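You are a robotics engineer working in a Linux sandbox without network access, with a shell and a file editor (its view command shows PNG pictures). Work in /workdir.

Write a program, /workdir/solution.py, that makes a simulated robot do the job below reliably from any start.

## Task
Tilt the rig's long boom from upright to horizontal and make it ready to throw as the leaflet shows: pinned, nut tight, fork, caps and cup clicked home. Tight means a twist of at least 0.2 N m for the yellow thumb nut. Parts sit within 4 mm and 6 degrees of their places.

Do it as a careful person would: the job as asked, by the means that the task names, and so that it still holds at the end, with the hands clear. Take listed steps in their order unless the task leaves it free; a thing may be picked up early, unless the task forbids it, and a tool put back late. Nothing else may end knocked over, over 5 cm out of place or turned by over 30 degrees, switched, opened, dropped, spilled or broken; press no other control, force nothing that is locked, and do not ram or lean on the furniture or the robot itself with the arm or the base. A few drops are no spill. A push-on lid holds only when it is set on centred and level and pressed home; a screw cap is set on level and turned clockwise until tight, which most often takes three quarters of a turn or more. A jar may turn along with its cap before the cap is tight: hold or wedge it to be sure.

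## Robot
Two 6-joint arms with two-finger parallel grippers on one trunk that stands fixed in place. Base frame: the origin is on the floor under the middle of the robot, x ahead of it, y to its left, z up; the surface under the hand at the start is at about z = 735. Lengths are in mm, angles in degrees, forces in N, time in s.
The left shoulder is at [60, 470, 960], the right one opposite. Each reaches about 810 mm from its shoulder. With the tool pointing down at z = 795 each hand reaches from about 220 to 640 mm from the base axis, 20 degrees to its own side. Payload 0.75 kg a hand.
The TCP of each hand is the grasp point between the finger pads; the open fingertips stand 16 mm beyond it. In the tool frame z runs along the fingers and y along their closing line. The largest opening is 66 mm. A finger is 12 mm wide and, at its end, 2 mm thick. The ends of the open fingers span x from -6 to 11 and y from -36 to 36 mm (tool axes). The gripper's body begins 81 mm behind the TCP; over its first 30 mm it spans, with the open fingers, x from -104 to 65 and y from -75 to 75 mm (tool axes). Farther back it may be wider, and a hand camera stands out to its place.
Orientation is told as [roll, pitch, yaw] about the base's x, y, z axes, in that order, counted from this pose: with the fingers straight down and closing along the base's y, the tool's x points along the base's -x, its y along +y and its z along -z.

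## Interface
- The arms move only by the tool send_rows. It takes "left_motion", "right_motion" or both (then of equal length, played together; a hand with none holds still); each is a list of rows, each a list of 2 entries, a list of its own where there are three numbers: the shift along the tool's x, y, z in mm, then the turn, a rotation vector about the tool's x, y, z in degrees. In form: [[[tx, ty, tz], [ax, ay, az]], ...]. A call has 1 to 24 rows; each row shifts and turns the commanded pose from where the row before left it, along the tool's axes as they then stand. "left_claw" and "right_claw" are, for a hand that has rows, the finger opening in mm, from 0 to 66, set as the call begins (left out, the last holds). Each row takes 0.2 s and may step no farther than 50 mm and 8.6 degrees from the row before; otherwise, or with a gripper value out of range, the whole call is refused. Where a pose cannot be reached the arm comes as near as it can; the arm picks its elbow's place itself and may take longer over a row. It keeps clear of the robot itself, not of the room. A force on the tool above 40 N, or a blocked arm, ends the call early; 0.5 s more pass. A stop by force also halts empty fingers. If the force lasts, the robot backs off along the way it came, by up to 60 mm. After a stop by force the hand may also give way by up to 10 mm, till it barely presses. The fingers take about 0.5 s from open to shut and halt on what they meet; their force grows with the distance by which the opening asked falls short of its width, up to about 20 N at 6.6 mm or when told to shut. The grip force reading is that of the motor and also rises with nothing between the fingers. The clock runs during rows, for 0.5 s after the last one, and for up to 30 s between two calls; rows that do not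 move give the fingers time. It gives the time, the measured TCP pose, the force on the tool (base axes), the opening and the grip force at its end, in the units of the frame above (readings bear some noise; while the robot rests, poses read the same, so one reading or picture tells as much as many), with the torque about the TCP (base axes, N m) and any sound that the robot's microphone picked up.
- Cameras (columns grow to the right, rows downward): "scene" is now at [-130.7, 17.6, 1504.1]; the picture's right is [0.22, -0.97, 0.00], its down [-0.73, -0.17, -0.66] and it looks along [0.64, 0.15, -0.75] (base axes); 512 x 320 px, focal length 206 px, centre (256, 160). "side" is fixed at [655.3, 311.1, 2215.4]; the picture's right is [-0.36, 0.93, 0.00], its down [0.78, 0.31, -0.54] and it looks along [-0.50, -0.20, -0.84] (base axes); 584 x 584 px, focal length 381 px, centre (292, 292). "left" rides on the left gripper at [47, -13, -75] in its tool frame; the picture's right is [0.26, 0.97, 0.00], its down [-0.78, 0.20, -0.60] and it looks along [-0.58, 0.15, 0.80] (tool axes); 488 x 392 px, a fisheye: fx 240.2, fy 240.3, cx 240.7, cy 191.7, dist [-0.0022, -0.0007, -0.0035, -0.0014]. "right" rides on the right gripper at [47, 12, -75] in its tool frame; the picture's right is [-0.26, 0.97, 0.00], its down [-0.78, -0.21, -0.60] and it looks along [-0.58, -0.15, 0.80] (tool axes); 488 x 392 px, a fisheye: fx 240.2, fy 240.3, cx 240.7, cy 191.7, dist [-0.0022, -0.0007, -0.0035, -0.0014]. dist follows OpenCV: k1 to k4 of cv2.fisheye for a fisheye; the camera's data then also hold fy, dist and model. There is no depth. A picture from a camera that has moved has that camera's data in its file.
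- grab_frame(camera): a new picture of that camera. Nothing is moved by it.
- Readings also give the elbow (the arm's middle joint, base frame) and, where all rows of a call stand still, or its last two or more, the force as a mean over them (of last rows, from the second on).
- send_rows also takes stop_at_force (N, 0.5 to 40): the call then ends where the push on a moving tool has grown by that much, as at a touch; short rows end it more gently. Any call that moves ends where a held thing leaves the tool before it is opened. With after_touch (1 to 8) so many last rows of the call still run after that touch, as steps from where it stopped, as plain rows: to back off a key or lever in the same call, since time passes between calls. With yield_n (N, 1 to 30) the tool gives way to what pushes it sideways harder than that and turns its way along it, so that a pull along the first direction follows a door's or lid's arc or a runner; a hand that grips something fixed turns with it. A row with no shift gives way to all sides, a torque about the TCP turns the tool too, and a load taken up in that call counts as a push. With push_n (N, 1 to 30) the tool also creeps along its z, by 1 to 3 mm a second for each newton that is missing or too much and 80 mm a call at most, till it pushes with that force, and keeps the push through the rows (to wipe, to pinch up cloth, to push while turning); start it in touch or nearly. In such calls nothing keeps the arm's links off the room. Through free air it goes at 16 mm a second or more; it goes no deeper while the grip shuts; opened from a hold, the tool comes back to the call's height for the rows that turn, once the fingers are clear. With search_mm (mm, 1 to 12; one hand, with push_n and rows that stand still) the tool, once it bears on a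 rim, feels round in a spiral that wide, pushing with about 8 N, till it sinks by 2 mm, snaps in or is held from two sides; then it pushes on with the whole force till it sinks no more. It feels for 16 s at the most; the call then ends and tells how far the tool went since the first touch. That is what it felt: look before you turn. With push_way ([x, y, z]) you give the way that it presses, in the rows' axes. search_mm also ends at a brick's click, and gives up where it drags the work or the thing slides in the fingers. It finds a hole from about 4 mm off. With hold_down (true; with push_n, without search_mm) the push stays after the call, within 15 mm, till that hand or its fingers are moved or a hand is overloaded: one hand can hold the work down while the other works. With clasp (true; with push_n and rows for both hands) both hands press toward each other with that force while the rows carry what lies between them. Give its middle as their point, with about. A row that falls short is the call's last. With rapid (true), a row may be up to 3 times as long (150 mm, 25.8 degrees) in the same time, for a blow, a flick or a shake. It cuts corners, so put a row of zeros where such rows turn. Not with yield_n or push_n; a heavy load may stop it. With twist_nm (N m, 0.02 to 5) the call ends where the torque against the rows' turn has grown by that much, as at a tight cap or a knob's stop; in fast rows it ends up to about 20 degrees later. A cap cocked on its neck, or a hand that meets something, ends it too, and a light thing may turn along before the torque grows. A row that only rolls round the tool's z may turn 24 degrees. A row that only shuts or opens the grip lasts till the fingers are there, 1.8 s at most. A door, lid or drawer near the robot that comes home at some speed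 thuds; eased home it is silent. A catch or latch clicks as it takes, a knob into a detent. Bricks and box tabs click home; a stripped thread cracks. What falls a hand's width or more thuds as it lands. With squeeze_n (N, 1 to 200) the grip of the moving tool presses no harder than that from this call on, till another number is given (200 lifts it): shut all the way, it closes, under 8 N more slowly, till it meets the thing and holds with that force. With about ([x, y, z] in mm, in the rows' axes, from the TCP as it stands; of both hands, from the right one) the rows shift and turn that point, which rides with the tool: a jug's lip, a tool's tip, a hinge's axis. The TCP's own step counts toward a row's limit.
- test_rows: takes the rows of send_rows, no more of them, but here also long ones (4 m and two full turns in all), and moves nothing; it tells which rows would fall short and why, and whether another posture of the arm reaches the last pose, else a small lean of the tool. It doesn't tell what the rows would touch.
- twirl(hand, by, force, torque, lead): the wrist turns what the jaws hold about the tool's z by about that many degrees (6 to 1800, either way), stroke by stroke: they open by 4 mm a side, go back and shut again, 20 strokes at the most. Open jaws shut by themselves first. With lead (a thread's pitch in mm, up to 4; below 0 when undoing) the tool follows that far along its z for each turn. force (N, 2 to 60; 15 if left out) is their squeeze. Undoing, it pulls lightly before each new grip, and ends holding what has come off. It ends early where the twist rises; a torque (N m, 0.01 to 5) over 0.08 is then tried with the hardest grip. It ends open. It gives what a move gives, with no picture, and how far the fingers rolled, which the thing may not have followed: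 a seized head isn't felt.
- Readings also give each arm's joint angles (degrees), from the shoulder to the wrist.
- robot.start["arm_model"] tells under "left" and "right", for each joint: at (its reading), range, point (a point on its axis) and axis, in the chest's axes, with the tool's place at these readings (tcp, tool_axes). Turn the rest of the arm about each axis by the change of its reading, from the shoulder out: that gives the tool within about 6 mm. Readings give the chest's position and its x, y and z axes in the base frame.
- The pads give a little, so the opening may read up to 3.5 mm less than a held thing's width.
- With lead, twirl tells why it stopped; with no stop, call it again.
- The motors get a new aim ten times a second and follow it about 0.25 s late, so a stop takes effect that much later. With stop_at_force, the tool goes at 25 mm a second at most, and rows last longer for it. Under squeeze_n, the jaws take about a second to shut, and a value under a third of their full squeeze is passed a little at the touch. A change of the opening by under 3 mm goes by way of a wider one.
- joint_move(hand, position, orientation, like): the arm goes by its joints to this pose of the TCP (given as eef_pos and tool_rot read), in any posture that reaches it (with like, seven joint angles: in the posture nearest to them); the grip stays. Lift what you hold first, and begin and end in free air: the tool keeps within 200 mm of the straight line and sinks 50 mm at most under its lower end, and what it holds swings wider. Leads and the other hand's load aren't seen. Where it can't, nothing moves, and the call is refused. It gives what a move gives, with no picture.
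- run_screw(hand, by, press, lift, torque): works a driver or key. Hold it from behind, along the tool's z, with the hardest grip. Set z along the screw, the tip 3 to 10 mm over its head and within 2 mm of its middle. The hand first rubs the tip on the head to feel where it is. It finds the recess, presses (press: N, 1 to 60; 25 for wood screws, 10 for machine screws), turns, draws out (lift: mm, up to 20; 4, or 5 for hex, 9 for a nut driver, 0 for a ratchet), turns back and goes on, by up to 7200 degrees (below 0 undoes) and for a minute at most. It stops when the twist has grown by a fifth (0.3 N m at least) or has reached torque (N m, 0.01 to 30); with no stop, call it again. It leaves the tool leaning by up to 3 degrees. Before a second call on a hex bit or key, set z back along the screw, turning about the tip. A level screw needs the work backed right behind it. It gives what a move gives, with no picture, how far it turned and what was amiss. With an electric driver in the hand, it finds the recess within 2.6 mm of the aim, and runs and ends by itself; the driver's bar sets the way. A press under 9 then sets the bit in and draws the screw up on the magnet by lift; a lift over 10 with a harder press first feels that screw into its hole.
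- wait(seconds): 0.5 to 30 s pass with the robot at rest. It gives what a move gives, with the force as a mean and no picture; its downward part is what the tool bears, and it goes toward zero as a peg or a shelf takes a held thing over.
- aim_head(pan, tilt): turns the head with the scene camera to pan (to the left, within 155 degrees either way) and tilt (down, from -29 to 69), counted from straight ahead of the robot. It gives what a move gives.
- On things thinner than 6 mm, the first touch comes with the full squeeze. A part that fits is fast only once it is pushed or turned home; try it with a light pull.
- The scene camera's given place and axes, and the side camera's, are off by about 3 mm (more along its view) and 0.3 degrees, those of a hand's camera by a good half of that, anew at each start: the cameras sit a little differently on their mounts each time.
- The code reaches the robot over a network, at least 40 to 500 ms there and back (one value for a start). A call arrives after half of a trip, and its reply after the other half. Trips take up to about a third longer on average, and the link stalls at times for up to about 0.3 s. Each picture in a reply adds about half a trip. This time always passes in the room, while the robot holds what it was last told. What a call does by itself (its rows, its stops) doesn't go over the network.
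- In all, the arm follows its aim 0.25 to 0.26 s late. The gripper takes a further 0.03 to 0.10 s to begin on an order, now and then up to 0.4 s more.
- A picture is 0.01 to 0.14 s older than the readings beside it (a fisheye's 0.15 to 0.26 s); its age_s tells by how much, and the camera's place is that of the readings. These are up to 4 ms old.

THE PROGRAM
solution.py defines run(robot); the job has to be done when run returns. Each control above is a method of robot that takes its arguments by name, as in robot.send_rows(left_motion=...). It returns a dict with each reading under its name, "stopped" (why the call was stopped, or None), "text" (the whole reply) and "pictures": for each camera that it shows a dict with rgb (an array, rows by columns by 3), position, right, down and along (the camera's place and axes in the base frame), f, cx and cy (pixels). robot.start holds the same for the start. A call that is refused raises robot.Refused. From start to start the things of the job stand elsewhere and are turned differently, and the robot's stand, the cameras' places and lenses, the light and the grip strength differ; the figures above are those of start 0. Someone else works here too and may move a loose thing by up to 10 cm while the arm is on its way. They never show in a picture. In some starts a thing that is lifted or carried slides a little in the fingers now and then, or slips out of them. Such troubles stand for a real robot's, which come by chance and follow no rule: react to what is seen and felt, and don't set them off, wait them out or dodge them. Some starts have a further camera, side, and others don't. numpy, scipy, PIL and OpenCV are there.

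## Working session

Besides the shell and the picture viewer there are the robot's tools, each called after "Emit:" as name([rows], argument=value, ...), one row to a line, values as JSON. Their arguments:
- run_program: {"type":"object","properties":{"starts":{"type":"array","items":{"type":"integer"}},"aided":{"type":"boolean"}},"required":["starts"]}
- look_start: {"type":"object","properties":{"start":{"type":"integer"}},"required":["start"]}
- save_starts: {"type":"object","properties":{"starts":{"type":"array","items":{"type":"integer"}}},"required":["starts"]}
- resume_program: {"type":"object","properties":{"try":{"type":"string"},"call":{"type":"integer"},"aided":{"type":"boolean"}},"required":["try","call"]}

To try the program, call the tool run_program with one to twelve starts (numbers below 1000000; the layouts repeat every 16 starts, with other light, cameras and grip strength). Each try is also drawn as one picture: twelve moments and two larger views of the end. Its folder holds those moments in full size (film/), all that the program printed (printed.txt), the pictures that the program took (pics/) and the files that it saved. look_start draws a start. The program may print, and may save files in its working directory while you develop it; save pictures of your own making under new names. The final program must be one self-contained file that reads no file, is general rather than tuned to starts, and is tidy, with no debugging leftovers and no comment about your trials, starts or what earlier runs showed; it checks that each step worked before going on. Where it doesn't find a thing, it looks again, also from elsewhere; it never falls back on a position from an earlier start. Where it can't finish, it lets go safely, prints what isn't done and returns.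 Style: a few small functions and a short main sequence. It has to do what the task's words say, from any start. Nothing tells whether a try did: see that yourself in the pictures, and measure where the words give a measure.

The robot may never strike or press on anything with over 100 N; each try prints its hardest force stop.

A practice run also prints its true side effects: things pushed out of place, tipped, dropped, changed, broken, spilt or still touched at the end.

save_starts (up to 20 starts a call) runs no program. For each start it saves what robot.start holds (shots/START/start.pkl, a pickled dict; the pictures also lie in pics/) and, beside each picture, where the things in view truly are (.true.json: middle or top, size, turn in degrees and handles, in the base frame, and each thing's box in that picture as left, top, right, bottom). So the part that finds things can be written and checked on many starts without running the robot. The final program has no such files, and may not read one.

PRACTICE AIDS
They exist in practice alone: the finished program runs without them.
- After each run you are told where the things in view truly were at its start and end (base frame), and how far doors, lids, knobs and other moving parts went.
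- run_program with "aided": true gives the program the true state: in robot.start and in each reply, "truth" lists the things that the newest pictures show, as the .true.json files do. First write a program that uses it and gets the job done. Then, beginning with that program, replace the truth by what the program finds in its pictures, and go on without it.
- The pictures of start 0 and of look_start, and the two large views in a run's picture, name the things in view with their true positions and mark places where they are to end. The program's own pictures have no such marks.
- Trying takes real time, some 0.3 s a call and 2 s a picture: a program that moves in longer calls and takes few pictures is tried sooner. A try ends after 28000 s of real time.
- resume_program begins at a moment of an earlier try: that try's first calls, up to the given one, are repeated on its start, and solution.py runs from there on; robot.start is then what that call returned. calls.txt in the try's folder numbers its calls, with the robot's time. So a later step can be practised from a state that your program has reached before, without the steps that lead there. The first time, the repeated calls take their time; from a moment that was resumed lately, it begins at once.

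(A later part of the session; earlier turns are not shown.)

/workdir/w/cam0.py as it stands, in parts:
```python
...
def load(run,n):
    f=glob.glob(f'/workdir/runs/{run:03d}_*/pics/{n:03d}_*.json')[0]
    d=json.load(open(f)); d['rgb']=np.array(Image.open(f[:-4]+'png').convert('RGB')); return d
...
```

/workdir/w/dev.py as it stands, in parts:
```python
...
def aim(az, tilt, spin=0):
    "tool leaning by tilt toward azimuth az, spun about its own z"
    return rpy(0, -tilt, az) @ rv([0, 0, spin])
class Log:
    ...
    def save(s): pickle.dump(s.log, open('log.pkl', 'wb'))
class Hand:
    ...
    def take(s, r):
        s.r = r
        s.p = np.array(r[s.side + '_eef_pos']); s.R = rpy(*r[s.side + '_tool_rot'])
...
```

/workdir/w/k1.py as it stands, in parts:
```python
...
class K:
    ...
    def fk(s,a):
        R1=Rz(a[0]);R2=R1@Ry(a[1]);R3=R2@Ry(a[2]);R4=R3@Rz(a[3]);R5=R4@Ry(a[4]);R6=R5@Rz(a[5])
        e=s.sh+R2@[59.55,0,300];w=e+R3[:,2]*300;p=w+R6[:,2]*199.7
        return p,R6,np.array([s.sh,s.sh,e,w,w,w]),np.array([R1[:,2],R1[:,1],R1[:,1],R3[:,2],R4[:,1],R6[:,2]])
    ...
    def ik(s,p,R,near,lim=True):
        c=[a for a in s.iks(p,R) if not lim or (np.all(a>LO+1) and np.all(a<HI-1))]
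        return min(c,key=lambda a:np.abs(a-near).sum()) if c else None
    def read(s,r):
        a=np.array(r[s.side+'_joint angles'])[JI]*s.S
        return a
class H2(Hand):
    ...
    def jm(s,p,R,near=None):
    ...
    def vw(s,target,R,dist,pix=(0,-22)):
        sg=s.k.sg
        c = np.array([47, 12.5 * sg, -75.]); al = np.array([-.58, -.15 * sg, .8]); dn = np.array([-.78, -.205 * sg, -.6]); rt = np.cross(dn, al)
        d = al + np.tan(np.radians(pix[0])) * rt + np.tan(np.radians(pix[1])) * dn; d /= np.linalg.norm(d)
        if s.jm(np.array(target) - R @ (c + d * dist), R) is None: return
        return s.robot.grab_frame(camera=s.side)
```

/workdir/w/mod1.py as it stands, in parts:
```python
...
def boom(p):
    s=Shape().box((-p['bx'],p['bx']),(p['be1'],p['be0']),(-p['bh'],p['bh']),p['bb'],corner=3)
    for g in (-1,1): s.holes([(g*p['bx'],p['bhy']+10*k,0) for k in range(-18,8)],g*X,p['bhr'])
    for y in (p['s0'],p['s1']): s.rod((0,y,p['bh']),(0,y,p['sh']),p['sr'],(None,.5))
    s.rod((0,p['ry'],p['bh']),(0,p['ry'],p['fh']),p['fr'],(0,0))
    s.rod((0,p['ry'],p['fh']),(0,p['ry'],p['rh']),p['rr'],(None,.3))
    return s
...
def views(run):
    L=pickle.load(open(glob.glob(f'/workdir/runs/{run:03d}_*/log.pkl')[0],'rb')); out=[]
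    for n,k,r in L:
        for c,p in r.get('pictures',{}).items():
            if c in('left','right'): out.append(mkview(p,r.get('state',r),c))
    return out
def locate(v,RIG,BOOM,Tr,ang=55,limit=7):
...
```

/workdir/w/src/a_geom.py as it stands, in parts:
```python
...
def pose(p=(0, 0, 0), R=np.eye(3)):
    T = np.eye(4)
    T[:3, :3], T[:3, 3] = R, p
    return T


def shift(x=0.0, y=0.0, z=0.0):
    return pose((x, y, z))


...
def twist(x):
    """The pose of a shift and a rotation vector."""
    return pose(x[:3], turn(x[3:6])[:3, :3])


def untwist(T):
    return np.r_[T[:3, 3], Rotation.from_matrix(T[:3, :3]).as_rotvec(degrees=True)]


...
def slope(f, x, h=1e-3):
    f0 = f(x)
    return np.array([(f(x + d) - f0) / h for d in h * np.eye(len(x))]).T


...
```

View /tmp/m1.png

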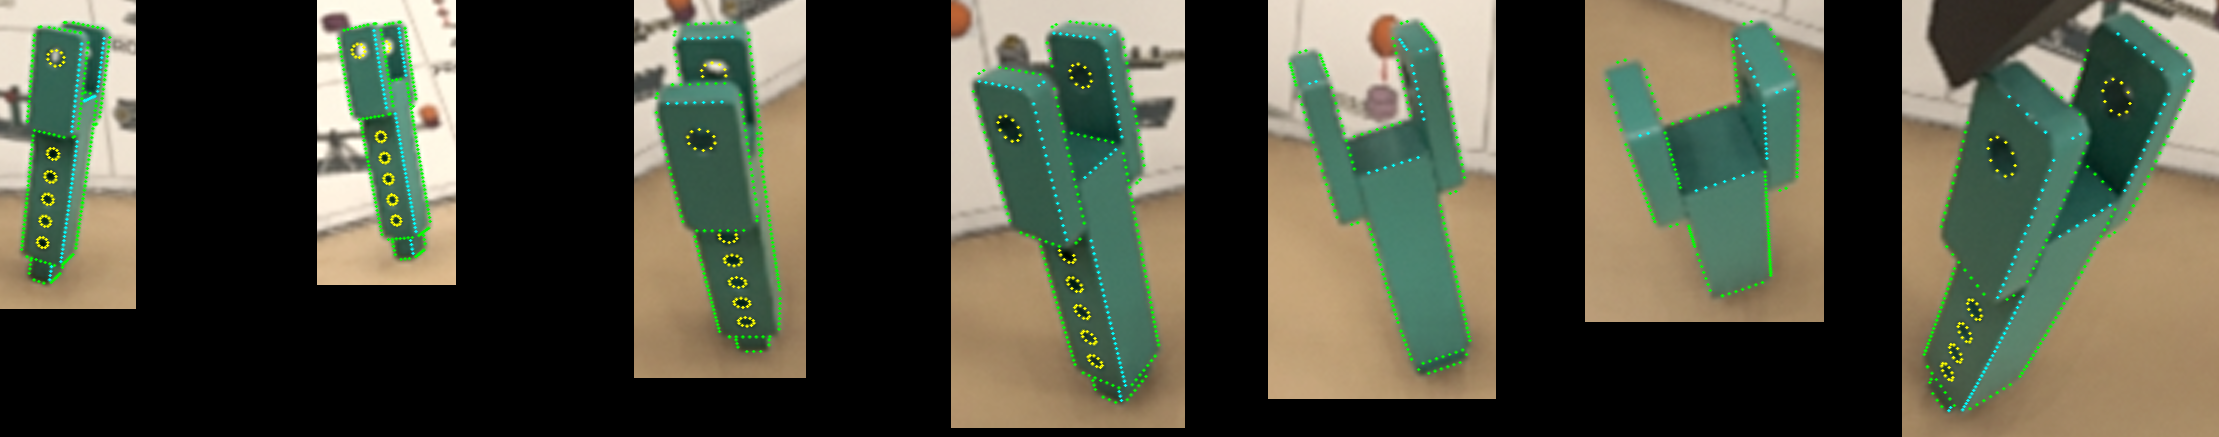

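View /tmp/m.png

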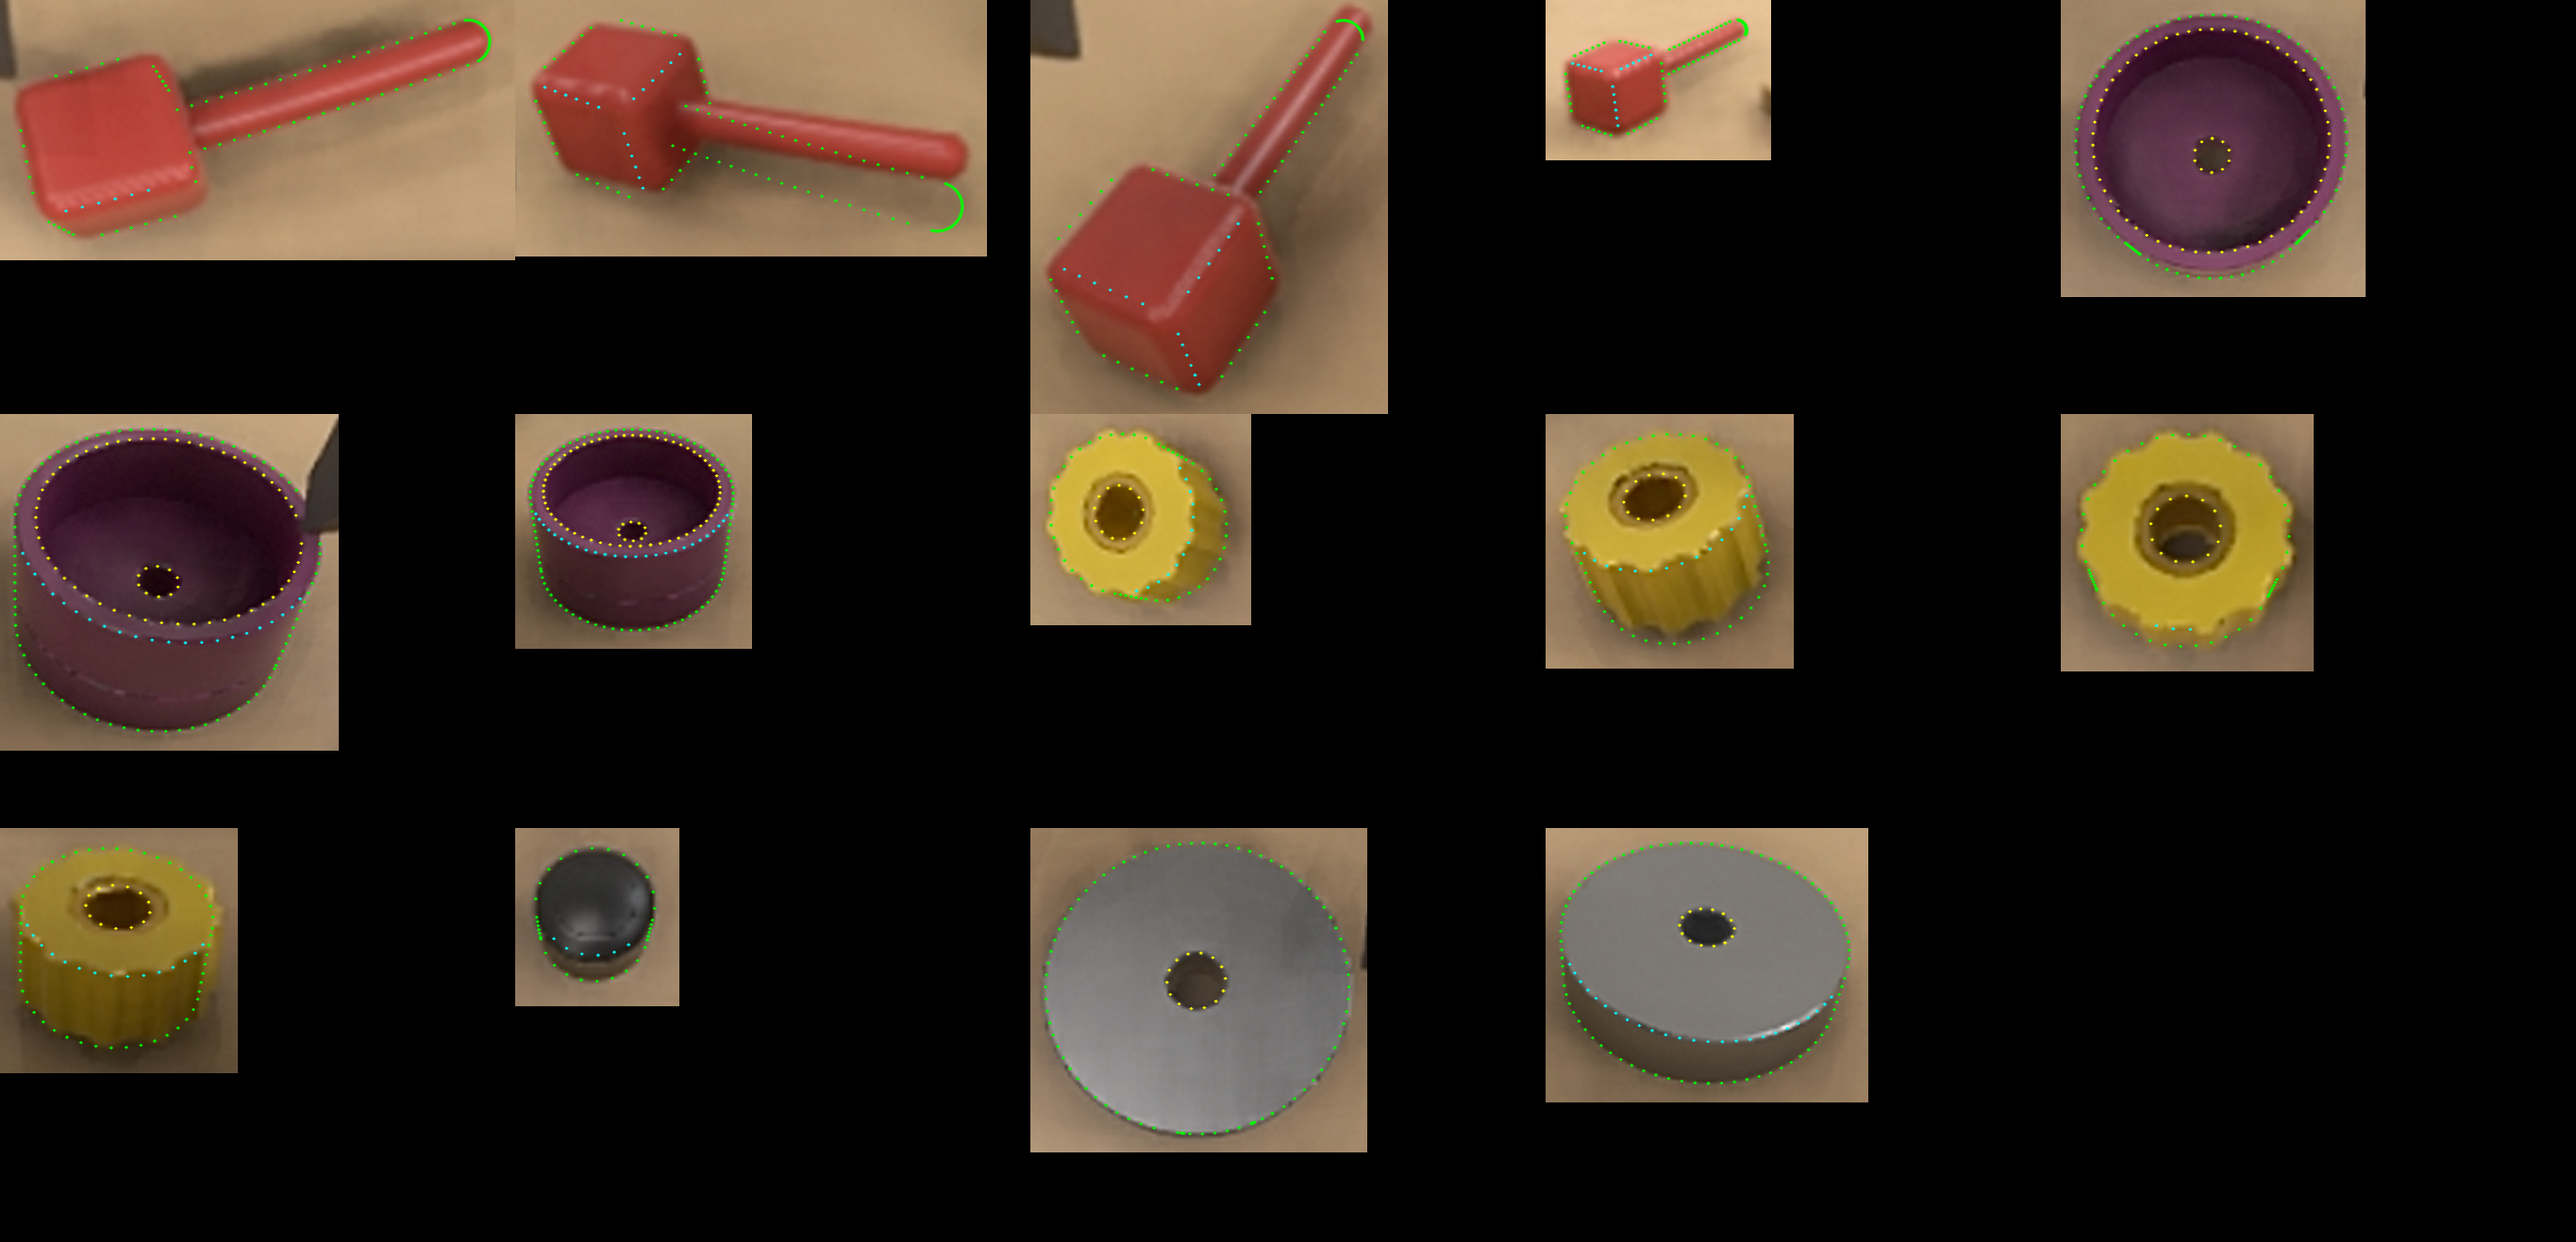

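```bash
cd /workdir/w; cat > /tmp/e1.py <<'EOF'
import sys; sys.path.insert(0,'/workdir/w')
from mod2 import *
from k1 import K
RP['uh']=14
RIG,BOOM=rig(RP),boom(RP)
out=[]
for run,Tr in ((5,shift(459,125,735)),(3,shift(509,75,735))):
  for i,v in enumerate(views(run)):
    r=locate(v,RIG,BOOM,Tr)
    if r is None: continue
    a=K(v.side).read(v.state)
    tool=v.pose@inv(v.read)@v.tool
    sd=np.sqrt(np.diag(np.linalg.inv(r[1]+np.eye(6)*1e-4)))
    print(run,i,v.side,'%.2f %4d'%(r[2],r[3]),a.round(0),'tool frame',untwist(inv(v.tool)@tool),'base',tool[:3,3]-v.tool[:3,3],Rotation.from_matrix(tool[:3,:3]@v.tool[:3,:3].T).as_rotvec(degrees=True),'sd %.1f'%sd[:3].max())
    out.append(dict(run=run,i=i,side=v.side,a=a,read=v.read,tool=v.tool,cam=v.pose,told=r[1],share=r[2],amount=r[3]))
pickle.dump(out,open('/workdir/w/err.pkl','wb'))
EOF
python /tmp/e1.py
```

```text
5 0 right 0.75  154 [51. 10. 82.  0. 89. 50.] tool frame [ 1.4  1.1  1.4 -1.  -0.   3.6] base [-1.4  1.1 -1.4] [ 1.  -0.1 -3.6] sd 4.6
5 1 left 0.76  312 [-52.  15.  78.  -0.  87. -52.] tool frame [-3.9 -0.  -2.4 -3.2 -2.  -1.5] base [ 3.9 -0.1  2.4] [ 3.2 -2.   1.4] sd 0.8
5 2 left 0.81  367 [-52.  38.  85.  -0.  57.  -3.] tool frame [-1.6  2.3 -2.6 -3.1  1.4 -0.3] base [2.8 0.3 2.6] [ 3.1 -1.4  0.2] sd 0.4
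5 3 left 0.74  278 [-53.  26. 118.  12.   8. -15.] tool frame [-0.9 -3.5 -0.5 -0.9  1.4  1.3] base [-2.3 -2.7  0.8] [ 2.  -0.1 -0.7] sd 0.5
5 4 left 0.72  530 [-44.  35.  96.   0.  50.  -4.] tool frame [-2.4  1.3 -3.1 -2.9  0.9  0.1] base [ 2.7 -0.6  3.1] [ 2.8 -1.2 -0.1] sd 0.2
5 5 left 0.55  523 [-52.  25. 124.  65.  17. -93.] tool frame [-4.  -3.8 -0.9 -1.3 -2.   1.3] base [ 1.6 -4.7  2.6] [ 1.  -2.5 -0.6] sd 0.7
5 6 left 0.78  284 [-54.  25. 114.   0.  41.  -5.] tool frame [-1.7  2.4 -3.1 -2.6  1.5  0.4] base [2.9 0.2 3.1] [ 2.8 -1.  -0.4] sd 0.8
5 7 left 0.55  273 [-36.  17. 132.   0.  33.  -6.] tool frame [-1.4  0.6 -4.9 -2.2  1.4  0.8] base [ 1.7 -0.3  4.9] [ 2.5  0.1 -0.9] sd 1.1
5 9 left 0.58  511 [-45.  39.  56.   0.  86. -44.] tool frame [-4.8  1.2 -2.6 -3.1 -1.1 -1.3] base [4.8 1.1 2.6] [ 3.2 -1.1  1.3] sd 0.3
5 10 left 0.49  598 [-46.  23.  84.   3.  67. -18.] tool frame [-2.8  0.6 -2.5 -3.3  0.1 -0.4] base [ 2.4 -0.7  2.8] [ 2.9 -1.5  0.9] sd 0.4
5 11 left 0.59  794 [-58.  29.  89.  27.  52. -73.] tool frame [-5.1 -3.1 -3.4 -1.7 -1.9  0.4] base [ 3.2 -3.1  5.2] [ 1.7 -1.9  0.3] sd 0.3
5 12 left 0.49  523 [-41.   6. 106.  -4.  50.  12.] tool frame [-1.3  0.2 -1.1 -2.3  1.8  0.3] base [ 0.8 -0.6  1.5] [ 2.8 -0.6  0.4] sd 0.6
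5 13 left 0.64  634 [-56.  30.  81.  21.  66. -84.] tool frame [-4.5 -3.7 -4.2 -1.5 -3.1 -0.2] base [ 4.  -2.6  5.4] [ 2.4 -2.5  0.7] sd 0.4
5 14 left 0.61  412 [-29.  22.  85.  -9.  70.  64.] tool frame [ 0.2  1.5 -1.   0.1  3.4 -1. ] base [1.5 0.4 0.9] [3.4 0.3 0.8] sd 0.9
5 16 right 0.53  309 [ 31.  29. 116.  56.  23. -90.] tool frame [ 0.3  0.6 -1.3  0.3 -0.6  4. ] base [-0.8 -0.7  1. ] [ 1.   1.3 -3.7] sd 1.4
5 17 right 0.91   42 [ 52.  31. 108. 134. -42. -73.] tool frame [-0.5  0.3 -0.5 -0.   0.7  3.8] base [0.3 0.3 0.6] [ 2.  -0.  -3.3] sd 6.8
5 18 right 0.82  160 [58. 35. 87.  0. 58. 38.] tool frame [ 0.8  3.5 -0.6 -1.   0.1  4. ] base [-1.9  3.   0.6] [ 0.8  0.4 -4. ] sd 1.4
5 19 right 0.65  372 [ 58.  35.  97.  11.  25. -20.] tool frame [-1.2  2.1 -0.4 -0.3 -0.6  4.2] base [-1.6  1.7  0.9] [ 1.2  1.6 -3.8] sd 0.8
5 20 right 0.80   14 [ 70.  28. 114. -39.  38. 101.] tool frame [ 0.5  0.6 -2.2  0.   0.5  3.4] base [-1.3  0.7  1.8] [ 1.3  0.4 -3.1] sd 37.2
5 21 right 0.90    9 [ 50.  36.  72. -30.  67.  74.] tool frame [ 0.3  0.6 -0.  -1.2  0.2  3.3] base [-0.1  0.7 -0.2] [ 2.5 -0.7 -2.4] sd 97.4
5 22 right 0.85  180 [ 43.  25. 100. -29.  28.  45.] tool frame [-0.5  1.4  0.1 -0.3 -0.1  4.3] base [-0.   1.5  0.1] [ 2.5  0.7 -3.5] sd 1.4
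5 23 right 0.86  174 [ 27.  25.  98.  34.  32. -56.] tool frame [ 0.   0.5 -0.2 -0.  -0.8  4.1] base [-0.5  0.2  0.2] [ 1.8  1.5 -3.4] sd 1.2
5 24 right 0.87  154 [ 33.  41.  61.   7.  66. -28.] tool frame [ 1.6  3.6 -0.3 -0.2 -1.4  4. ] base [-3.9  0.4 -0.1] [ 1.8  0.3 -3.9] sd 1.6
5 25 right 0.88  222 [ 40.  42.  68.   2.  53. -15.] tool frame [ 0.8  2.3 -0.4 -0.2 -1.   4. ] base [-2.4  0.6  0. ] [ 1.8  0.5 -3.7] sd 0.9
5 26 right 0.87  222 [43. 42. 70. -9. 55.  7.] tool frame [ 1.3  1.6  1.  -0.5 -0.5  4. ] base [-1.7  0.5 -1.5] [ 1.7  0.3 -3.7] sd 1.0
5 27 right 0.85  146 [ 41.  54.  38.   4.  80. -38.] tool frame [ 1.2  3.1  0.8  0.2 -1.5  3.9] base [-3.2 -0.4 -1.1] [ 1.7  0.1 -3.8] sd 2.1
5 28 right 0.86  142 [ 41.  53.  39.   4.  79. -37.] tool frame [ 2.4  4.2 -0.1  0.3 -1.7  3.9] base [-4.6 -1.4 -0.5] [ 1.8 -0.  -3.8] sd 2.1
5 29 right 0.85  165 [ 41.  53.  39.   4.  79. -37.] tool frame [ 2.5  4.3 -0.   0.4 -1.7  4. ] base [-4.7 -1.5 -0.5] [ 1.8 -0.1 -3.9] sd 1.8
5 30 right 0.86  190 [ 41.  53.  39.   4.  79. -37.] tool frame [ 1.8  3.3  0.3 -0.  -1.4  3.9] base [-3.6 -0.9 -0.7] [ 1.7  0.3 -3.8] sd 1.5
3 0 right 0.81  152 [53. 21. 74. -0. 86. 53.] tool frame [ 0.8  1.4  4.   0.7 -2.9 -4.9] base [-0.8  1.4 -4. ] [-0.6 -2.9  4.9] sd 1.7
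3 1 left 0.74  240 [-52.  18.  79.  -0.  84. -52.] tool frame [-0.2 -3.7 -1.5 -2.  -2.9  1.4] base [ 0.2 -3.7  1.4] [ 1.9 -2.9 -1.5] sd 1.8
3 6 left 0.81  434 [-25.  26.  88. -38.  49.  76.] tool frame [ 1.6 -5.8  4.1 -0.5  2.4  3. ] base [-5.4 -2.1 -4.4] [ 2.8 -1.7 -2. ] sd 0.5
3 7 left 0.81  403 [-21.  32.  94. -74.  47. 111.] tool frame [  3.8 -10.7   6.3   1.2   2.4   2.9] base [-9.9 -4.8 -6.9] [ 2.7 -1.3 -2.6] sd 0.3
3 8 left 0.83  640 [-33.  22. 110. -90.  14. 102.] tool frame [  1.5 -12.4   1.9   0.5   0.9   4. ] base [-9.2 -8.3 -2.2] [ 2.4 -1.5 -2.9] sd 0.2
3 9 left 0.84  667 [ -38.   22.  112. -131.    4.  134.] tool frame [  1.  -13.4   0.3   0.7   0.5   4.7] base [-9.4 -9.6 -1.1] [ 2.7 -1.8 -3.6] sd 0.2
3 10 left 0.84  667 [ -38.   21.  112. -137.    4.  139.] tool frame [  1.4 -13.2   0.7   0.6   0.5   4. ] base [-9.1 -9.5 -1.6] [ 2.3 -1.3 -3.1] sd 0.2
3 11 left 0.83  669 [ -40.   20.  112. -143.    1.  144.] tool frame [  0.2 -12.3  -0.1   0.4   0.3   4.1] base [-8.1 -9.4 -0.1] [ 2.3 -1.5 -3. ] sd 0.2
3 12 left 0.83  665 [ -40.   20.  111. -144.   -0.  144.] tool frame [  0.  -12.   -0.4   0.4   0.3   4.1] base [-7.8 -9.1  0.3] [ 2.3 -1.6 -3. ] sd 0.2
3 13 left 0.82  818 [ -58.   40.   73. -143.  -46.  111.] tool frame [-0.2 -9.9 -4.8 -0.7 -2.   3.2] base [-4.5 -9.2  4.1] [ 2.1 -2.5 -2.1] sd 0.2
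3 14 left 0.79  398 [ -50.   34.   36. -175. -103.  156.] tool frame [ 0.3 -2.9 -2.  -3.1 -1.   0.4] base [-1.8 -2.5  1.8] [ 2.4 -2.2  0. ] sd 0.7
3 15 right 0.73  476 [ 40.  32.  64.  11.  67. -33.] tool frame [-1.5  2.4  3.9  1.8  0.5 -5.7] base [-1.3  3.4 -3.2] [-1.8 -3.2  4.7] sd 0.4
3 16 right 0.70  280 [ 38.  32.  63.  25.  53. -41.] tool frame [-0.8  4.2  5.4  1.2  0.8 -6. ] base [-2.6  5.3 -3.6] [-2.3 -4.2  3.9] sd 0.4
3 17 right 0.76  562 [ 37.  32.  84.  32.  37. -55.] tool frame [-0.6  5.1  5.2  0.7  0.5 -6.7] base [-3.5  5.  -3.9] [-2. -4.  5.] sd 0.4
3 18 right 0.82  644 [ 50.  36.  84. -24.  28.  38.] tool frame [-1.7  8.7  0.4 -0.1 -1.2 -6.7] base [-2.9  8.3  0.7] [-2.6 -3.   5.5] sd 0.3
```

```bash
cd /workdir/w; cat > /tmp/e2.py <<'EOF'
import sys; sys.path.insert(0,'/workdir/w')
from mod2 import *
from k1 import K
from scipy.optimize import minimize
D=[d for d in pickle.load(open('/workdir/w/err.pkl','rb')) if d['amount']>130]
def feats(d):
    k=K(d['side']);p,R,pts,ax=k.fk(d['a']);F={}
    S=np.c_[np.cross(ax,p-pts)*RAD,ax].T
    F['big']=S[:,:3];F['wrist']=S[:,3:]
    F['bp']=np.eye(6)[:,:3];F['br']=np.eye(6)[:,3:]
    F['tp']=np.r_[R,0*R];F['tr']=np.r_[0*R,R]
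    F['jr']=np.r_[0*ax.T,ax.T]
    arm=np.sum(np.cross(p-pts,-Z)*ax,1)/300
    F['flex']=(S*arm)[:,1:5]
    u=(p-[450,0,850])/200
    F['lp']=np.r_[np.kron(np.eye(3),u),np.zeros((3,9))];F['lr']=np.r_[np.zeros((3,9)),np.kron(np.eye(3),u)]
    return F
groups={}
for d in D:
    tool=d['cam']@inv(d['read'])@d['tool']
    def err(x):
        t=d['cam']@twist(x)@inv(d['read'])@d['tool']
        return np.r_[t[:3,3]-d['tool'][:3,3],Rotation.from_matrix(t[:3,:3]@d['tool'][:3,:3].T).as_rotvec(degrees=True)]
    J=slope(err,np.zeros(6));C=np.linalg.inv(d['told']+np.diag(1/np.array([10,10,10,4,4,4.])**2))
    groups.setdefault((d['run'],d['side']),[]).append((err(np.zeros(6)),J@C@J.T,feats(d),d))
names=list(feats(D[0]))+['np','nr']
def cov(g,s):
    P=sum(s[n]**2*(lambda F:F@F.T)(np.vstack([o[2][n] for o in g])) for n in names[:-2])
    N=np.zeros_like(P)
    for i,o in enumerate(g): N[6*i:6*i+6,6*i:6*i+6]=o[1]+np.diag([s['np']**2]*3+[s['nr']**2]*3)
    return P,N
def nll(x):
    s=dict(zip(names,np.exp(x)));t=0
    for g in groups.values():
        P,N=cov(g,s);y=np.concatenate([o[0] for o in g]);t+=.5*y@np.linalg.solve(P+N,y)+.5*np.linalg.slogdet(P+N)[1]
    return t
r=minimize(nll,np.zeros(len(names))-.5,method='L-BFGS-B',bounds=[(-5,3)]*len(names));s=dict(zip(names,np.exp(r.x)));print(r.fun,{k:round(float(v),2) for k,v in s.items()})
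for key,g in groups.items():
    P,N=cov(g,s);y=np.concatenate([o[0] for o in g]);al=np.linalg.solve(P+N,y)
    print(key)
    for n in names[:-2]:
        if s[n]>.05: print('  ',n,np.round(s[n]**2*np.vstack([o[2][n] for o in g]).T@al,1))
    Ki=np.linalg.inv(P+N)
    loo=np.array([np.linalg.solve(Ki[6*i:6*i+6,6*i:6*i+6],al[6*i:6*i+6]) for i in range(len(g))]);print('  loo rms',np.sqrt((loo**2).mean(0)).round(2))
EOF
python /tmp/e2.py
```

```text
-47.38899140915267 {'big': 0.49, 'wrist': 2.16, 'bp': 2.63, 'br': 0.29, 'tp': 1.68, 'tr': 0.01, 'jr': 0.12, 'flex': 0.01, 'lp': 0.05, 'lr': 0.01, 'np': 0.39, 'nr': 0.13}
(5, 'right')
   big [-0.3  0.1 -0.3]
   wrist [ 0.6 -0.1  3.3]
   bp [-2.7 -0.6 -0.1]
   br [ 0.3 -0.  -0.1]
   tp [-0.2  2.   1. ]
   jr [-0. -0. -0. -0.  0.  0.]
   lp [-0.  0.  0. -0.  0. -0. -0.  0. -0.]
  loo rms [1.  1.  0.8 0.3 0.3 0.1]
(5, 'left')
   big [-0.7  0.2  0.1]
   wrist [ 2.7  0.9 -2.6]
   bp [ 4.1 -4.4  1.1]
   br [ 0.4 -0.5 -0.2]
   tp [-0.2 -0.3 -3.6]
   jr [-0.   0.   0.  -0.   0.1 -0. ]
   lp [ 0. -0. -0. -0. -0. -0.  0. -0. -0.]
  loo rms [0.8 0.7 0.6 0.2 0.4 0.1]
(3, 'right')
   big [ 0.9 -0.1 -0. ]
   wrist [-2.4 -0.6 -3.7]
   bp [-1.3  0.7 -1.7]
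   br [ 0.1 -0.1  0.2]
   tp [-0.7  0.4  1.8]
   jr [ 0. -0. -0. -0.  0. -0.]
   lp [-0.  0. -0. -0.  0.  0.  0.  0. -0.]
  loo rms [1.  0.5 0.7 0.1 0.3 0.1]
(3, 'left')
   big [-0.9  0.2 -0.3]
   wrist [ 3.1 -0.2  0.2]
   bp [-1.4 -3.4  0.1]
   br [ 0.2 -0.   0. ]
   tp [ 1.6 -1.2 -1.8]
   jr [ 0.   0.   0.   0.1 -0.1  0. ]
   lp [ 0.  0. -0.  0.  0. -0.  0.  0. -0.]
  loo rms [0.5 0.3 0.4 0.1 0.1 0.2]
```

```bash
cd /workdir; cat > /tmp/t.py <<'EOF'
import json,glob
for s in range(16):
    T={}
    for f in glob.glob(f'shots/{s}/pics/*.true.json'):
        for t in json.load(open(f))['things']: T[t['name'],tuple(t['centre'])]=t
    p=[t for t in T.values() if t['name']=='rig boom'][0]['pivot']
    sh={'trigger pin':'P','boom extension':'E','throwing ball':'B','counterweight disc':'D','fork post':'F','locking cap':'c','ball cup':'U','yellow thumb nut':'N'}
    print(s,int(p[0]),int(p[1]),' '.join('%s(%d,%d%s)'%(sh[t['name']],t['centre'][0],t['centre'][1],',%d'%t['yaw'] if sh[t['name']] in 'PEF' else '') for t in sorted(T.values(),key=lambda t:t['name']) if t['name'] in sh))
EOF
python /tmp/t.py
cat > solution.py <<'EOF'
import sys; sys.path.insert(0,'/workdir/w')
from k1 import *
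def rowsto(h,As):
    out=[]
    for a in As:
        p,R=h.k.fk(a)[:2]; out.append([(h.cR.T@(p-h.cp)).tolist(),Rot.from_matrix(h.cR.T@R).as_rotvec(degrees=True).tolist()]); h.cp,h.cR=p,R
    return out
def run(robot):
    robot=Log(robot); rng=np.random.default_rng(1)
    L = H2(robot, 'left'); R = H2(robot, 'right')
    L.jm([250,330,1000],aim(-40,0)); R.jm([260,-60,900],aim(0,0))
    L.vw([260,-60,1010],aim(-90,65),300,(0,0))
    R.jm([260,-60,900],aim(90,0)); robot.grab_frame(camera='left')
    R.jm([260,-60,900],aim(180,0)); robot.grab_frame(camera='left')
    R.jm([260,-60,900],aim(135,0)); robot.grab_frame(camera='left')
    data=[]
    for pl,Rl,pr,Rr in (([420,250,900],aim(-30,0),[480,-150,900],aim(0,40)),([250,300,880],aim(-60,10),[350,-330,860],aim(40,0))):
        L.jm(pl,Rl);R.jm(pr,Rr)
        a0={h:h.k.ik(h.cp,h.cR,h.k.read(h.r)) for h in (L,R)};cur={h:a0[h].copy() for h in (L,R)}
        for i in range(45):
            if i%5==4:
                r=robot.wait(seconds=[.5,3,8][i//5%3]);data.append(({h.side:[cur[h]] for h in (L,R)},r));continue
            n=rng.choice([1,1,2,4]);still=rng.choice([0,0,1,3]);k={};cm={}
            for h in (L,R):
                nxt=a0[h]+np.clip(cur[h]-a0[h]+rng.normal(size=6)*[.5,1,.7,.9,.8,.9]*rng.choice([.3,1,1.5]),-2.2,2.2)
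                cm[h.side]=list(np.linspace(cur[h],nxt,n+1)[1:])+[nxt]*still;cur[h]=nxt
                k[h.side+'_motion']=rowsto(h,cm[h.side])
            r=robot.send_rows(**k);data.append((cm,r))
            if r['stopped']: print(r['text'])
        L.take(r);R.take(r)
    pickle.dump(data,open('dyn.pkl','wb'));robot.save();print(r['text'])
EOF
```

```text
0 509 75 U(317,-13) E(346,-175,34) D(484,-135) D(477,223) D(336,130) F(541,-173,99) c(406,251) c(383,203) B(413,-18) P(543,-321,-45) N(434,134)
1 509 75 U(422,164) E(326,-171,-80) D(413,73) D(329,50) D(494,285) F(478,-208,18) c(425,9) c(400,-99) B(316,-439) P(451,-122,5) N(313,277)
2 559 125 U(485,59) E(410,-382,-52) D(459,294) D(603,317) D(465,173) F(518,-79,-67) c(570,-252) B(353,-181) P(395,-105,163) N(356,102)
3 459 225 U(388,-324) E(290,-155,-101) D(369,51) D(298,334) D(433,366) F(363,-31,3) c(402,291) c(440,26) B(324,151) P(308,-15,-88) N(526,233)
4 459 125 U(339,96) E(298,-64,69) D(253,82) D(404,321) D(282,302) F(535,-122,-121) c(266,173) c(402,-25) B(463,-412) P(409,-181,-161) N(366,164)
5 559 175 U(436,17) E(357,-134,-85) D(435,328) D(379,199) D(449,418) F(458,-173,-172) c(486,190) c(490,27) B(514,-102) P(485,131,-164) N(533,272)
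6 509 75 U(306,62) E(316,-178,-69) D(326,-23) D(420,152) D(358,311) F(412,6,45) c(323,-290) c(593,296) B(542,-76) P(458,-155,173) N(400,225)
7 509 125 U(556,-354) E(316,-229,-115) D(303,254) D(341,-36) D(367,361) F(542,-118,61) c(439,231) c(278,63) B(561,-186) P(448,-56,-130) N(417,172)
8 459 125 U(284,72) E(273,-196,-94) D(388,149) D(382,25) D(553,330) F(381,-54,143) c(380,310) c(526,-50) B(408,-225) P(458,-335,71) N(407,360)
9 509 175 U(369,124) E(321,-158,-88) D(364,-30) D(565,347) D(367,199) F(506,-360,101) c(458,158) c(429,-75) B(477,-294) P(473,-96,-19) N(281,319)
10 559 175 U(431,-37) E(354,-8,95) D(466,225) D(466,376) D(492,135) F(349,-259,-59) c(607,-32) c(538,259) B(532,-91) P(375,228,12) N(537,335)
11 509 225 U(428,182) E(503,-49,114) D(402,90) D(316,325) D(366,461) F(408,-1,-57) c(332,217) c(533,379) B(339,-49) P(462,321,-77) N(440,251)
12 509 75 U(539,-206) E(368,-137,-117) D(335,61) D(318,241) D(403,190) F(528,-287,28) c(453,115) c(432,51) B(611,-384) P(444,-22,-5) N(480,256)
13 459 75 U(444,-403) E(256,-227,78) D(412,228) D(259,46) D(324,136) F(441,-317,100) c(388,159) c(524,-174) B(437,-81) P(344,-179,-92) N(497,165)
14 509 175 U(593,-158) E(418,-336,-25) D(610,-25) D(379,21) D(359,135) F(290,-73,57) c(339,195) B(512,36) P(522,-180,-30) N(402,321)
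15 509 175 U(466,-125) E(340,-163,-97) D(439,337) D(431,-5) D(416,191) F(549,-323,-90) c(278,112) c(364,92) B(442,91) P(547,-65,-15) N(340,172)
```

Emit:
run_program(starts=[5,2])

```text
start 5: the program ran to its end; ended at 195 s after 104 calls; force stops 0; side effects: none; picture: runs/006_start5/film.png
truly, at the start (base frame, mm): trigger pin middle [485.0, 131.0, 744.0], turned -164.0 degrees; boom extension middle [357.0, -134.0, 744.0], turned -85.0 degrees; throwing ball middle [514.0, -102.0, 761.0], turned -137.0 degrees; counterweight disc middle [435.0, 328.0, 741.0], turned 118.0 degrees; counterweight disc middle [379.0, 199.0, 741.0], turned 14.0 degrees; counterweight disc middle [449.0, 418.0, 741.0], turned 117.0 degrees; fork post middle [458.0, -173.0, 798.0], turned -172.0 degrees; locking cap middle [486.0, 190.0, 742.0], turned 31.0 degrees; locking cap middle [490.0, 27.0, 742.0], turned 24.0 degrees; ball cup middle [436.0, 17.0, 747.0], turned 102.0 degrees; yellow thumb nut middle [533.0, 272.0, 742.0], turned -40.0 degrees; rig boom middle [559.0, 149.0, 875.0], turned to 55.0 degrees (shut -8.0, open 58.0)
truly, at the end (base frame, mm): trigger pin middle [485.0, 131.0, 744.0], turned -164.0 degrees; boom extension middle [356.0, -133.0, 744.0], turned -87.0 degrees; throwing ball middle [514.0, -102.0, 761.0], turned -137.0 degrees; counterweight disc middle [435.0, 328.0, 741.0], turned 118.0 degrees; counterweight disc middle [379.0, 199.0, 741.0], turned 14.0 degrees; counterweight disc middle [449.0, 418.0, 741.0], turned 117.0 degrees; fork post middle [386.0, -201.0, 748.0], turned -20.0 degrees; locking cap middle [490.0, 27.0, 742.0], turned 24.0 degrees; ball cup middle [436.0, 17.0, 747.0], turned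 102.0 degrees; red lead middle [403.0, -480.0, 738.0]; red plug middle [505.0, -428.0, 742.0], turned -90.0 degrees; red plug middle [505.0, -532.0, 742.0], turned -90.0 degrees; rig boom middle [559.0, 149.0, 875.0], turned to 55.0 degrees (shut -8.0, open 58.0); blue plug middle [507.0, -598.0, 742.0], turned -90.0 degrees; drive motor middle [501.0, 611.0, 752.0], turned -84.0 degrees; headlamp middle [432.0, 679.0, 750.0], turned -80.0 degrees
truly, parts that move: rig boom turns from -8 (shut) to 58 (open) degrees: 55 at the start, 55 to 55 on the way, 55 at the end
left jm [ 250.  330. 1000.] [-36.4 -22.1 123.8   0.   78.3   3.6] qe [-0.2  1.2 -0.1  0.1  0.2 -0.4] pe [ 0.1 -1.1 -4.8] t 1.9 w1.7 None []
right jm [260. -60. 900.] [64.  24.1 87.3  0.  68.5 64. ] qe [-0.1  0.2 -0.1 -0.2  0.3  0.1] pe [ 1.  -1.  -0.8] t 3.4 w1.2 None []
left jm [227.5 143.4 964.6] [-41.   -8.5 144.7  78.7 -44.2 -48.5] qe [ 0.  -0.2  0.1 -0.3  0.5  0.3] pe [ 1.9  0.6 -0.2] t 6.7 w2.9 None []
right jm [260. -60. 900.] [ 64.   24.1  87.3   0.   68.5 -26. ] qe [-0.1  0.4  0.2 -0.1  0.2  0.4] pe [-0.1 -1.9 -3.8] t 9.0 w1.7 None []
right jm [260. -60. 900.] [  64.    24.1   87.3    0.    68.5 -116. ] qe [ 0.   0.5  0.2 -0.2  0.2  0.5] pe [-0.4 -2.  -4.3] t 11.4 w1.8 None []
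right jm [260. -60. 900.] [ 64.   24.1  87.3   0.   68.5 -71. ] qe [ 0.   0.5  0.2 -0.2  0.2 -0.3] pe [-0.5 -1.9 -4.8] t 13.1 w1.2 None []
left jm [420. 250. 900.] [-31.4  18.1  96.9   0.   65.   -1.4] qe [-0.2  0.1  0.8  0.4 -0.3 -0.4] pe [-3.3  2.3 -4.6] t 16.4 w2.4 None []
right jm [ 480. -150.  900.] [ 47.7  24.1  97.3 -48.   39.7  80.5] qe [ 0.   0.6 -0.   0.2  0.1 -0.1] pe [-1.3 -0.1 -5.6] t 19.2 w2.3 None []
left jm [250. 300. 880.] [-39.  -13.2 142.3  -5.4  41.7  24.7] qe [ 0.1  1.4 -0.3  0.3  0.2 -0.2] pe [ 0.   1.7 -5.8] t 106.0 w1.9 None []
right jm [ 350. -330.  860.] [ 25.8   6.2 123.6   0.   50.2 -14.2] qe [ 0.1  1.9 -0.2 -0.2 -0.4  0. ] pe [-0.9 -0.1 -9.9] t 108.1 w2.0 None []
t: 195.1
left_eef_pos: [261.1, 294.9, 890.9]
left_tool_rot: [0.3, -12.1, -58.7]
left_wrist_force: [1.9, -2.0, -2.3]
left_mean force: [2.04, -1.97, -2.35]
left_wrist_torque: [0.12, 0.05, 0.01]
left_opening: 66.0
left_grasp_force: 0.0
left_joint angles: [38.1, -13.8, 0.0, 140.5, 5.9, 42.1, -24.6]
left_elbow: [49.9, 478.0, 1265.8]
right_eef_pos: [342.5, -328.1, 864.6]
right_tool_rot: [0.4, 1.5, 38.5]
right_wrist_force: [1.0, 0.8, -2.0]
right_mean force: [0.77, 0.85, -2.54]
right_wrist_torque: [0.0, -0.06, 0.01]
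right_opening: 66.1
right_grasp_force: 0.1
right_joint angles: [26.6, 5.6, 0.0, 123.4, 0.1, 52.7, -12.0]
right_elbow: [137.5, -433.8, 1253.6]
chest position: [-0.0, -0.1, 959.9]
chest axes: [[1.0, 0.0, 0.0], [0.0, 1.0, 0.0], [0.0, 0.0, 1.0]]
head pan, tilt: [7.3, 51.7]

start 2: the program ran to its end; ended at 188 s after 104 calls; force stops 0; side effects: none; picture: runs/006_start2/film.png
truly, at the start (base frame, mm): trigger pin middle [395.0, -105.0, 744.0], turned 163.0 degrees; boom extension middle [410.0, -382.0, 744.0], turned -52.0 degrees; throwing ball middle [353.0, -181.0, 761.0], turned 94.0 degrees; counterweight disc middle [459.0, 294.0, 741.0], turned -3.0 degrees; counterweight disc middle [603.0, 317.0, 741.0], turned -108.0 degrees; counterweight disc middle [465.0, 173.0, 741.0], turned -71.0 degrees; fork post middle [518.0, -79.0, 790.0], turned -67.0 degrees; locking cap middle [570.0, -252.0, 742.0], turned 46.0 degrees; ball cup middle [485.0, 59.0, 747.0], turned -137.0 degrees; yellow thumb nut middle [356.0, 102.0, 742.0], turned 49.0 degrees; rig boom middle [559.0, 99.0, 875.0], turned to 55.0 degrees (shut -8.0, open 58.0)
truly, at the end (base frame, mm): trigger pin middle [395.0, -105.0, 744.0], turned 163.0 degrees; boom extension middle [410.0, -382.0, 744.0], turned -52.0 degrees; throwing ball middle [353.0, -181.0, 761.0], turned 94.0 degrees; counterweight disc middle [459.0, 294.0, 741.0], turned -3.0 degrees; counterweight disc middle [603.0, 317.0, 741.0], turned -108.0 degrees; counterweight disc middle [465.0, 173.0, 741.0], turned -71.0 degrees; fork post middle [518.0, -79.0, 790.0], turned -67.0 degrees; locking cap middle [449.0, -5.0, 742.0], turned -161.0 degrees; locking cap middle [570.0, -252.0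, 742.0], turned 46.0 degrees; ball cup middle [485.0, 59.0, 747.0], turned -137.0 degrees; yellow thumb nut middle [356.0, 102.0, 742.0], turned 49.0 degrees; red lead middle [403.0, -530.0, 738.0]; red plug middle [505.0, -478.0, 742.0], turned -90.0 degrees; red plug middle [505.0, -582.0, 742.0], turned -90.0 degrees; rig boom middle [559.0, 99.0, 875.0], turned to 55.0 degrees (shut -8.0, open 58.0); blue plug middle [507.0, -648.0, 742.0], turned -90.0 degrees
truly, parts that move: rig boom turns from -8 (shut) to 58 (open) degrees: 55 at the start, 55 to 55 on the way, 55 at the end
left jm [ 250.  330. 1000.] [-36.4 -22.1 123.8   0.   78.3   3.6] qe [-0.3  1.3 -0.3 -0.   0.4 -0.3] pe [ 0.  -1.5 -3.8] t 1.9 w1.6 None []
right jm [260. -60. 900.] [64.  24.1 87.3  0.  68.5 64. ] qe [-0.2  0.2 -0.3  0.1  0.6 -0.3] pe [ 1.3 -1.   0.3] t 3.2 w1.1 None []
left jm [227.5 143.4 964.6] [-41.   -8.5 144.7  78.7 -44.2 -48.5] qe [ 0.1 -0.2 -0.   0.   0.5  0.2] pe [ 2.1  0.7 -0.1] t 6.4 w2.5 None []
right jm [260. -60. 900.] [ 64.   24.1  87.3   0.   68.5 -26. ] qe [-0.1  0.6  0.1  0.1  0.3  0.4] pe [-0.3 -2.1 -4.5] t 8.5 w1.8 None []
right jm [260. -60. 900.] [  64.    24.1   87.3    0.    68.5 -116. ] qe [0.  0.6 0.1 0.  0.2 0.4] pe [-0.7 -1.6 -4.8] t 10.7 w1.7 None []
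right jm [260. -60. 900.] [ 64.   24.1  87.3   0.   68.5 -71. ] qe [ 0.   0.6  0.1  0.   0.2 -0.3] pe [-0.8 -1.5 -5.1] t 12.2 w1.2 None []
left jm [420. 250. 900.] [-31.4  18.1  96.9   0.   65.   -1.4] qe [-0.3  0.2  0.8  0.4 -0.3 -0.3] pe [-3.8  1.6 -5.3] t 15.3 w2.7 None []
right jm [ 480. -150.  900.] [ 47.7  24.1  97.3 -48.   39.7  80.5] qe [ 0.   0.9 -0.   0.6  0.1 -0.5] pe [-1.9 -0.1 -8.2] t 18.1 w2.3 None []
left jm [250. 300. 880.] [-39.  -13.2 142.3  -5.4  41.7  24.7] qe [ 0.2  1.3 -0.4  0.2  0.6 -0.1] pe [-0.5  2.2 -4.9] t 101.3 w1.8 None []
right jm [ 350. -330.  860.] [ 25.8   6.2 123.6   0.   50.2 -14.2] qe [ 0.2  1.8 -0.1 -0.5 -0.3  0.4] pe [-1.3 -0.2 -9.5] t 103.4 w1.8 None []
t: 187.5
left_eef_pos: [260.1, 295.4, 891.1]
left_tool_rot: [0.3, -11.7, -58.7]
left_wrist_force: [1.8, -1.2, -3.4]
left_mean force: [1.76, -0.97, -2.92]
left_wrist_torque: [0.07, 0.02, -0.03]
left_opening: 65.8
left_grasp_force: 0.0
left_joint angles: [38.3, -13.8, 0.0, 140.4, 5.6, 42.6, -24.2]
left_elbow: [48.0, 479.0, 1265.9]
right_eef_pos: [340.6, -329.1, 862.6]
right_tool_rot: [0.4, 1.5, 38.8]
right_wrist_force: [2.5, 1.7, -2.7]
right_mean force: [1.94, 1.42, -4.13]
right_wrist_torque: [0.05, -0.11, 0.0]
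right_opening: 66.0
right_grasp_force: 0.0
right_joint angles: [26.7, 5.5, 0.0, 124.0, 0.0, 52.1, -12.1]
right_elbow: [135.1, -431.9, 1255.1]
chest position: [-0.1, 0.1, 959.9]
chest axes: [[1.0, 0.0, 0.0], [0.0, 1.0, 0.0], [0.0, 0.0, 1.0]]
head pan, tilt: [8.2, 60.5]
```

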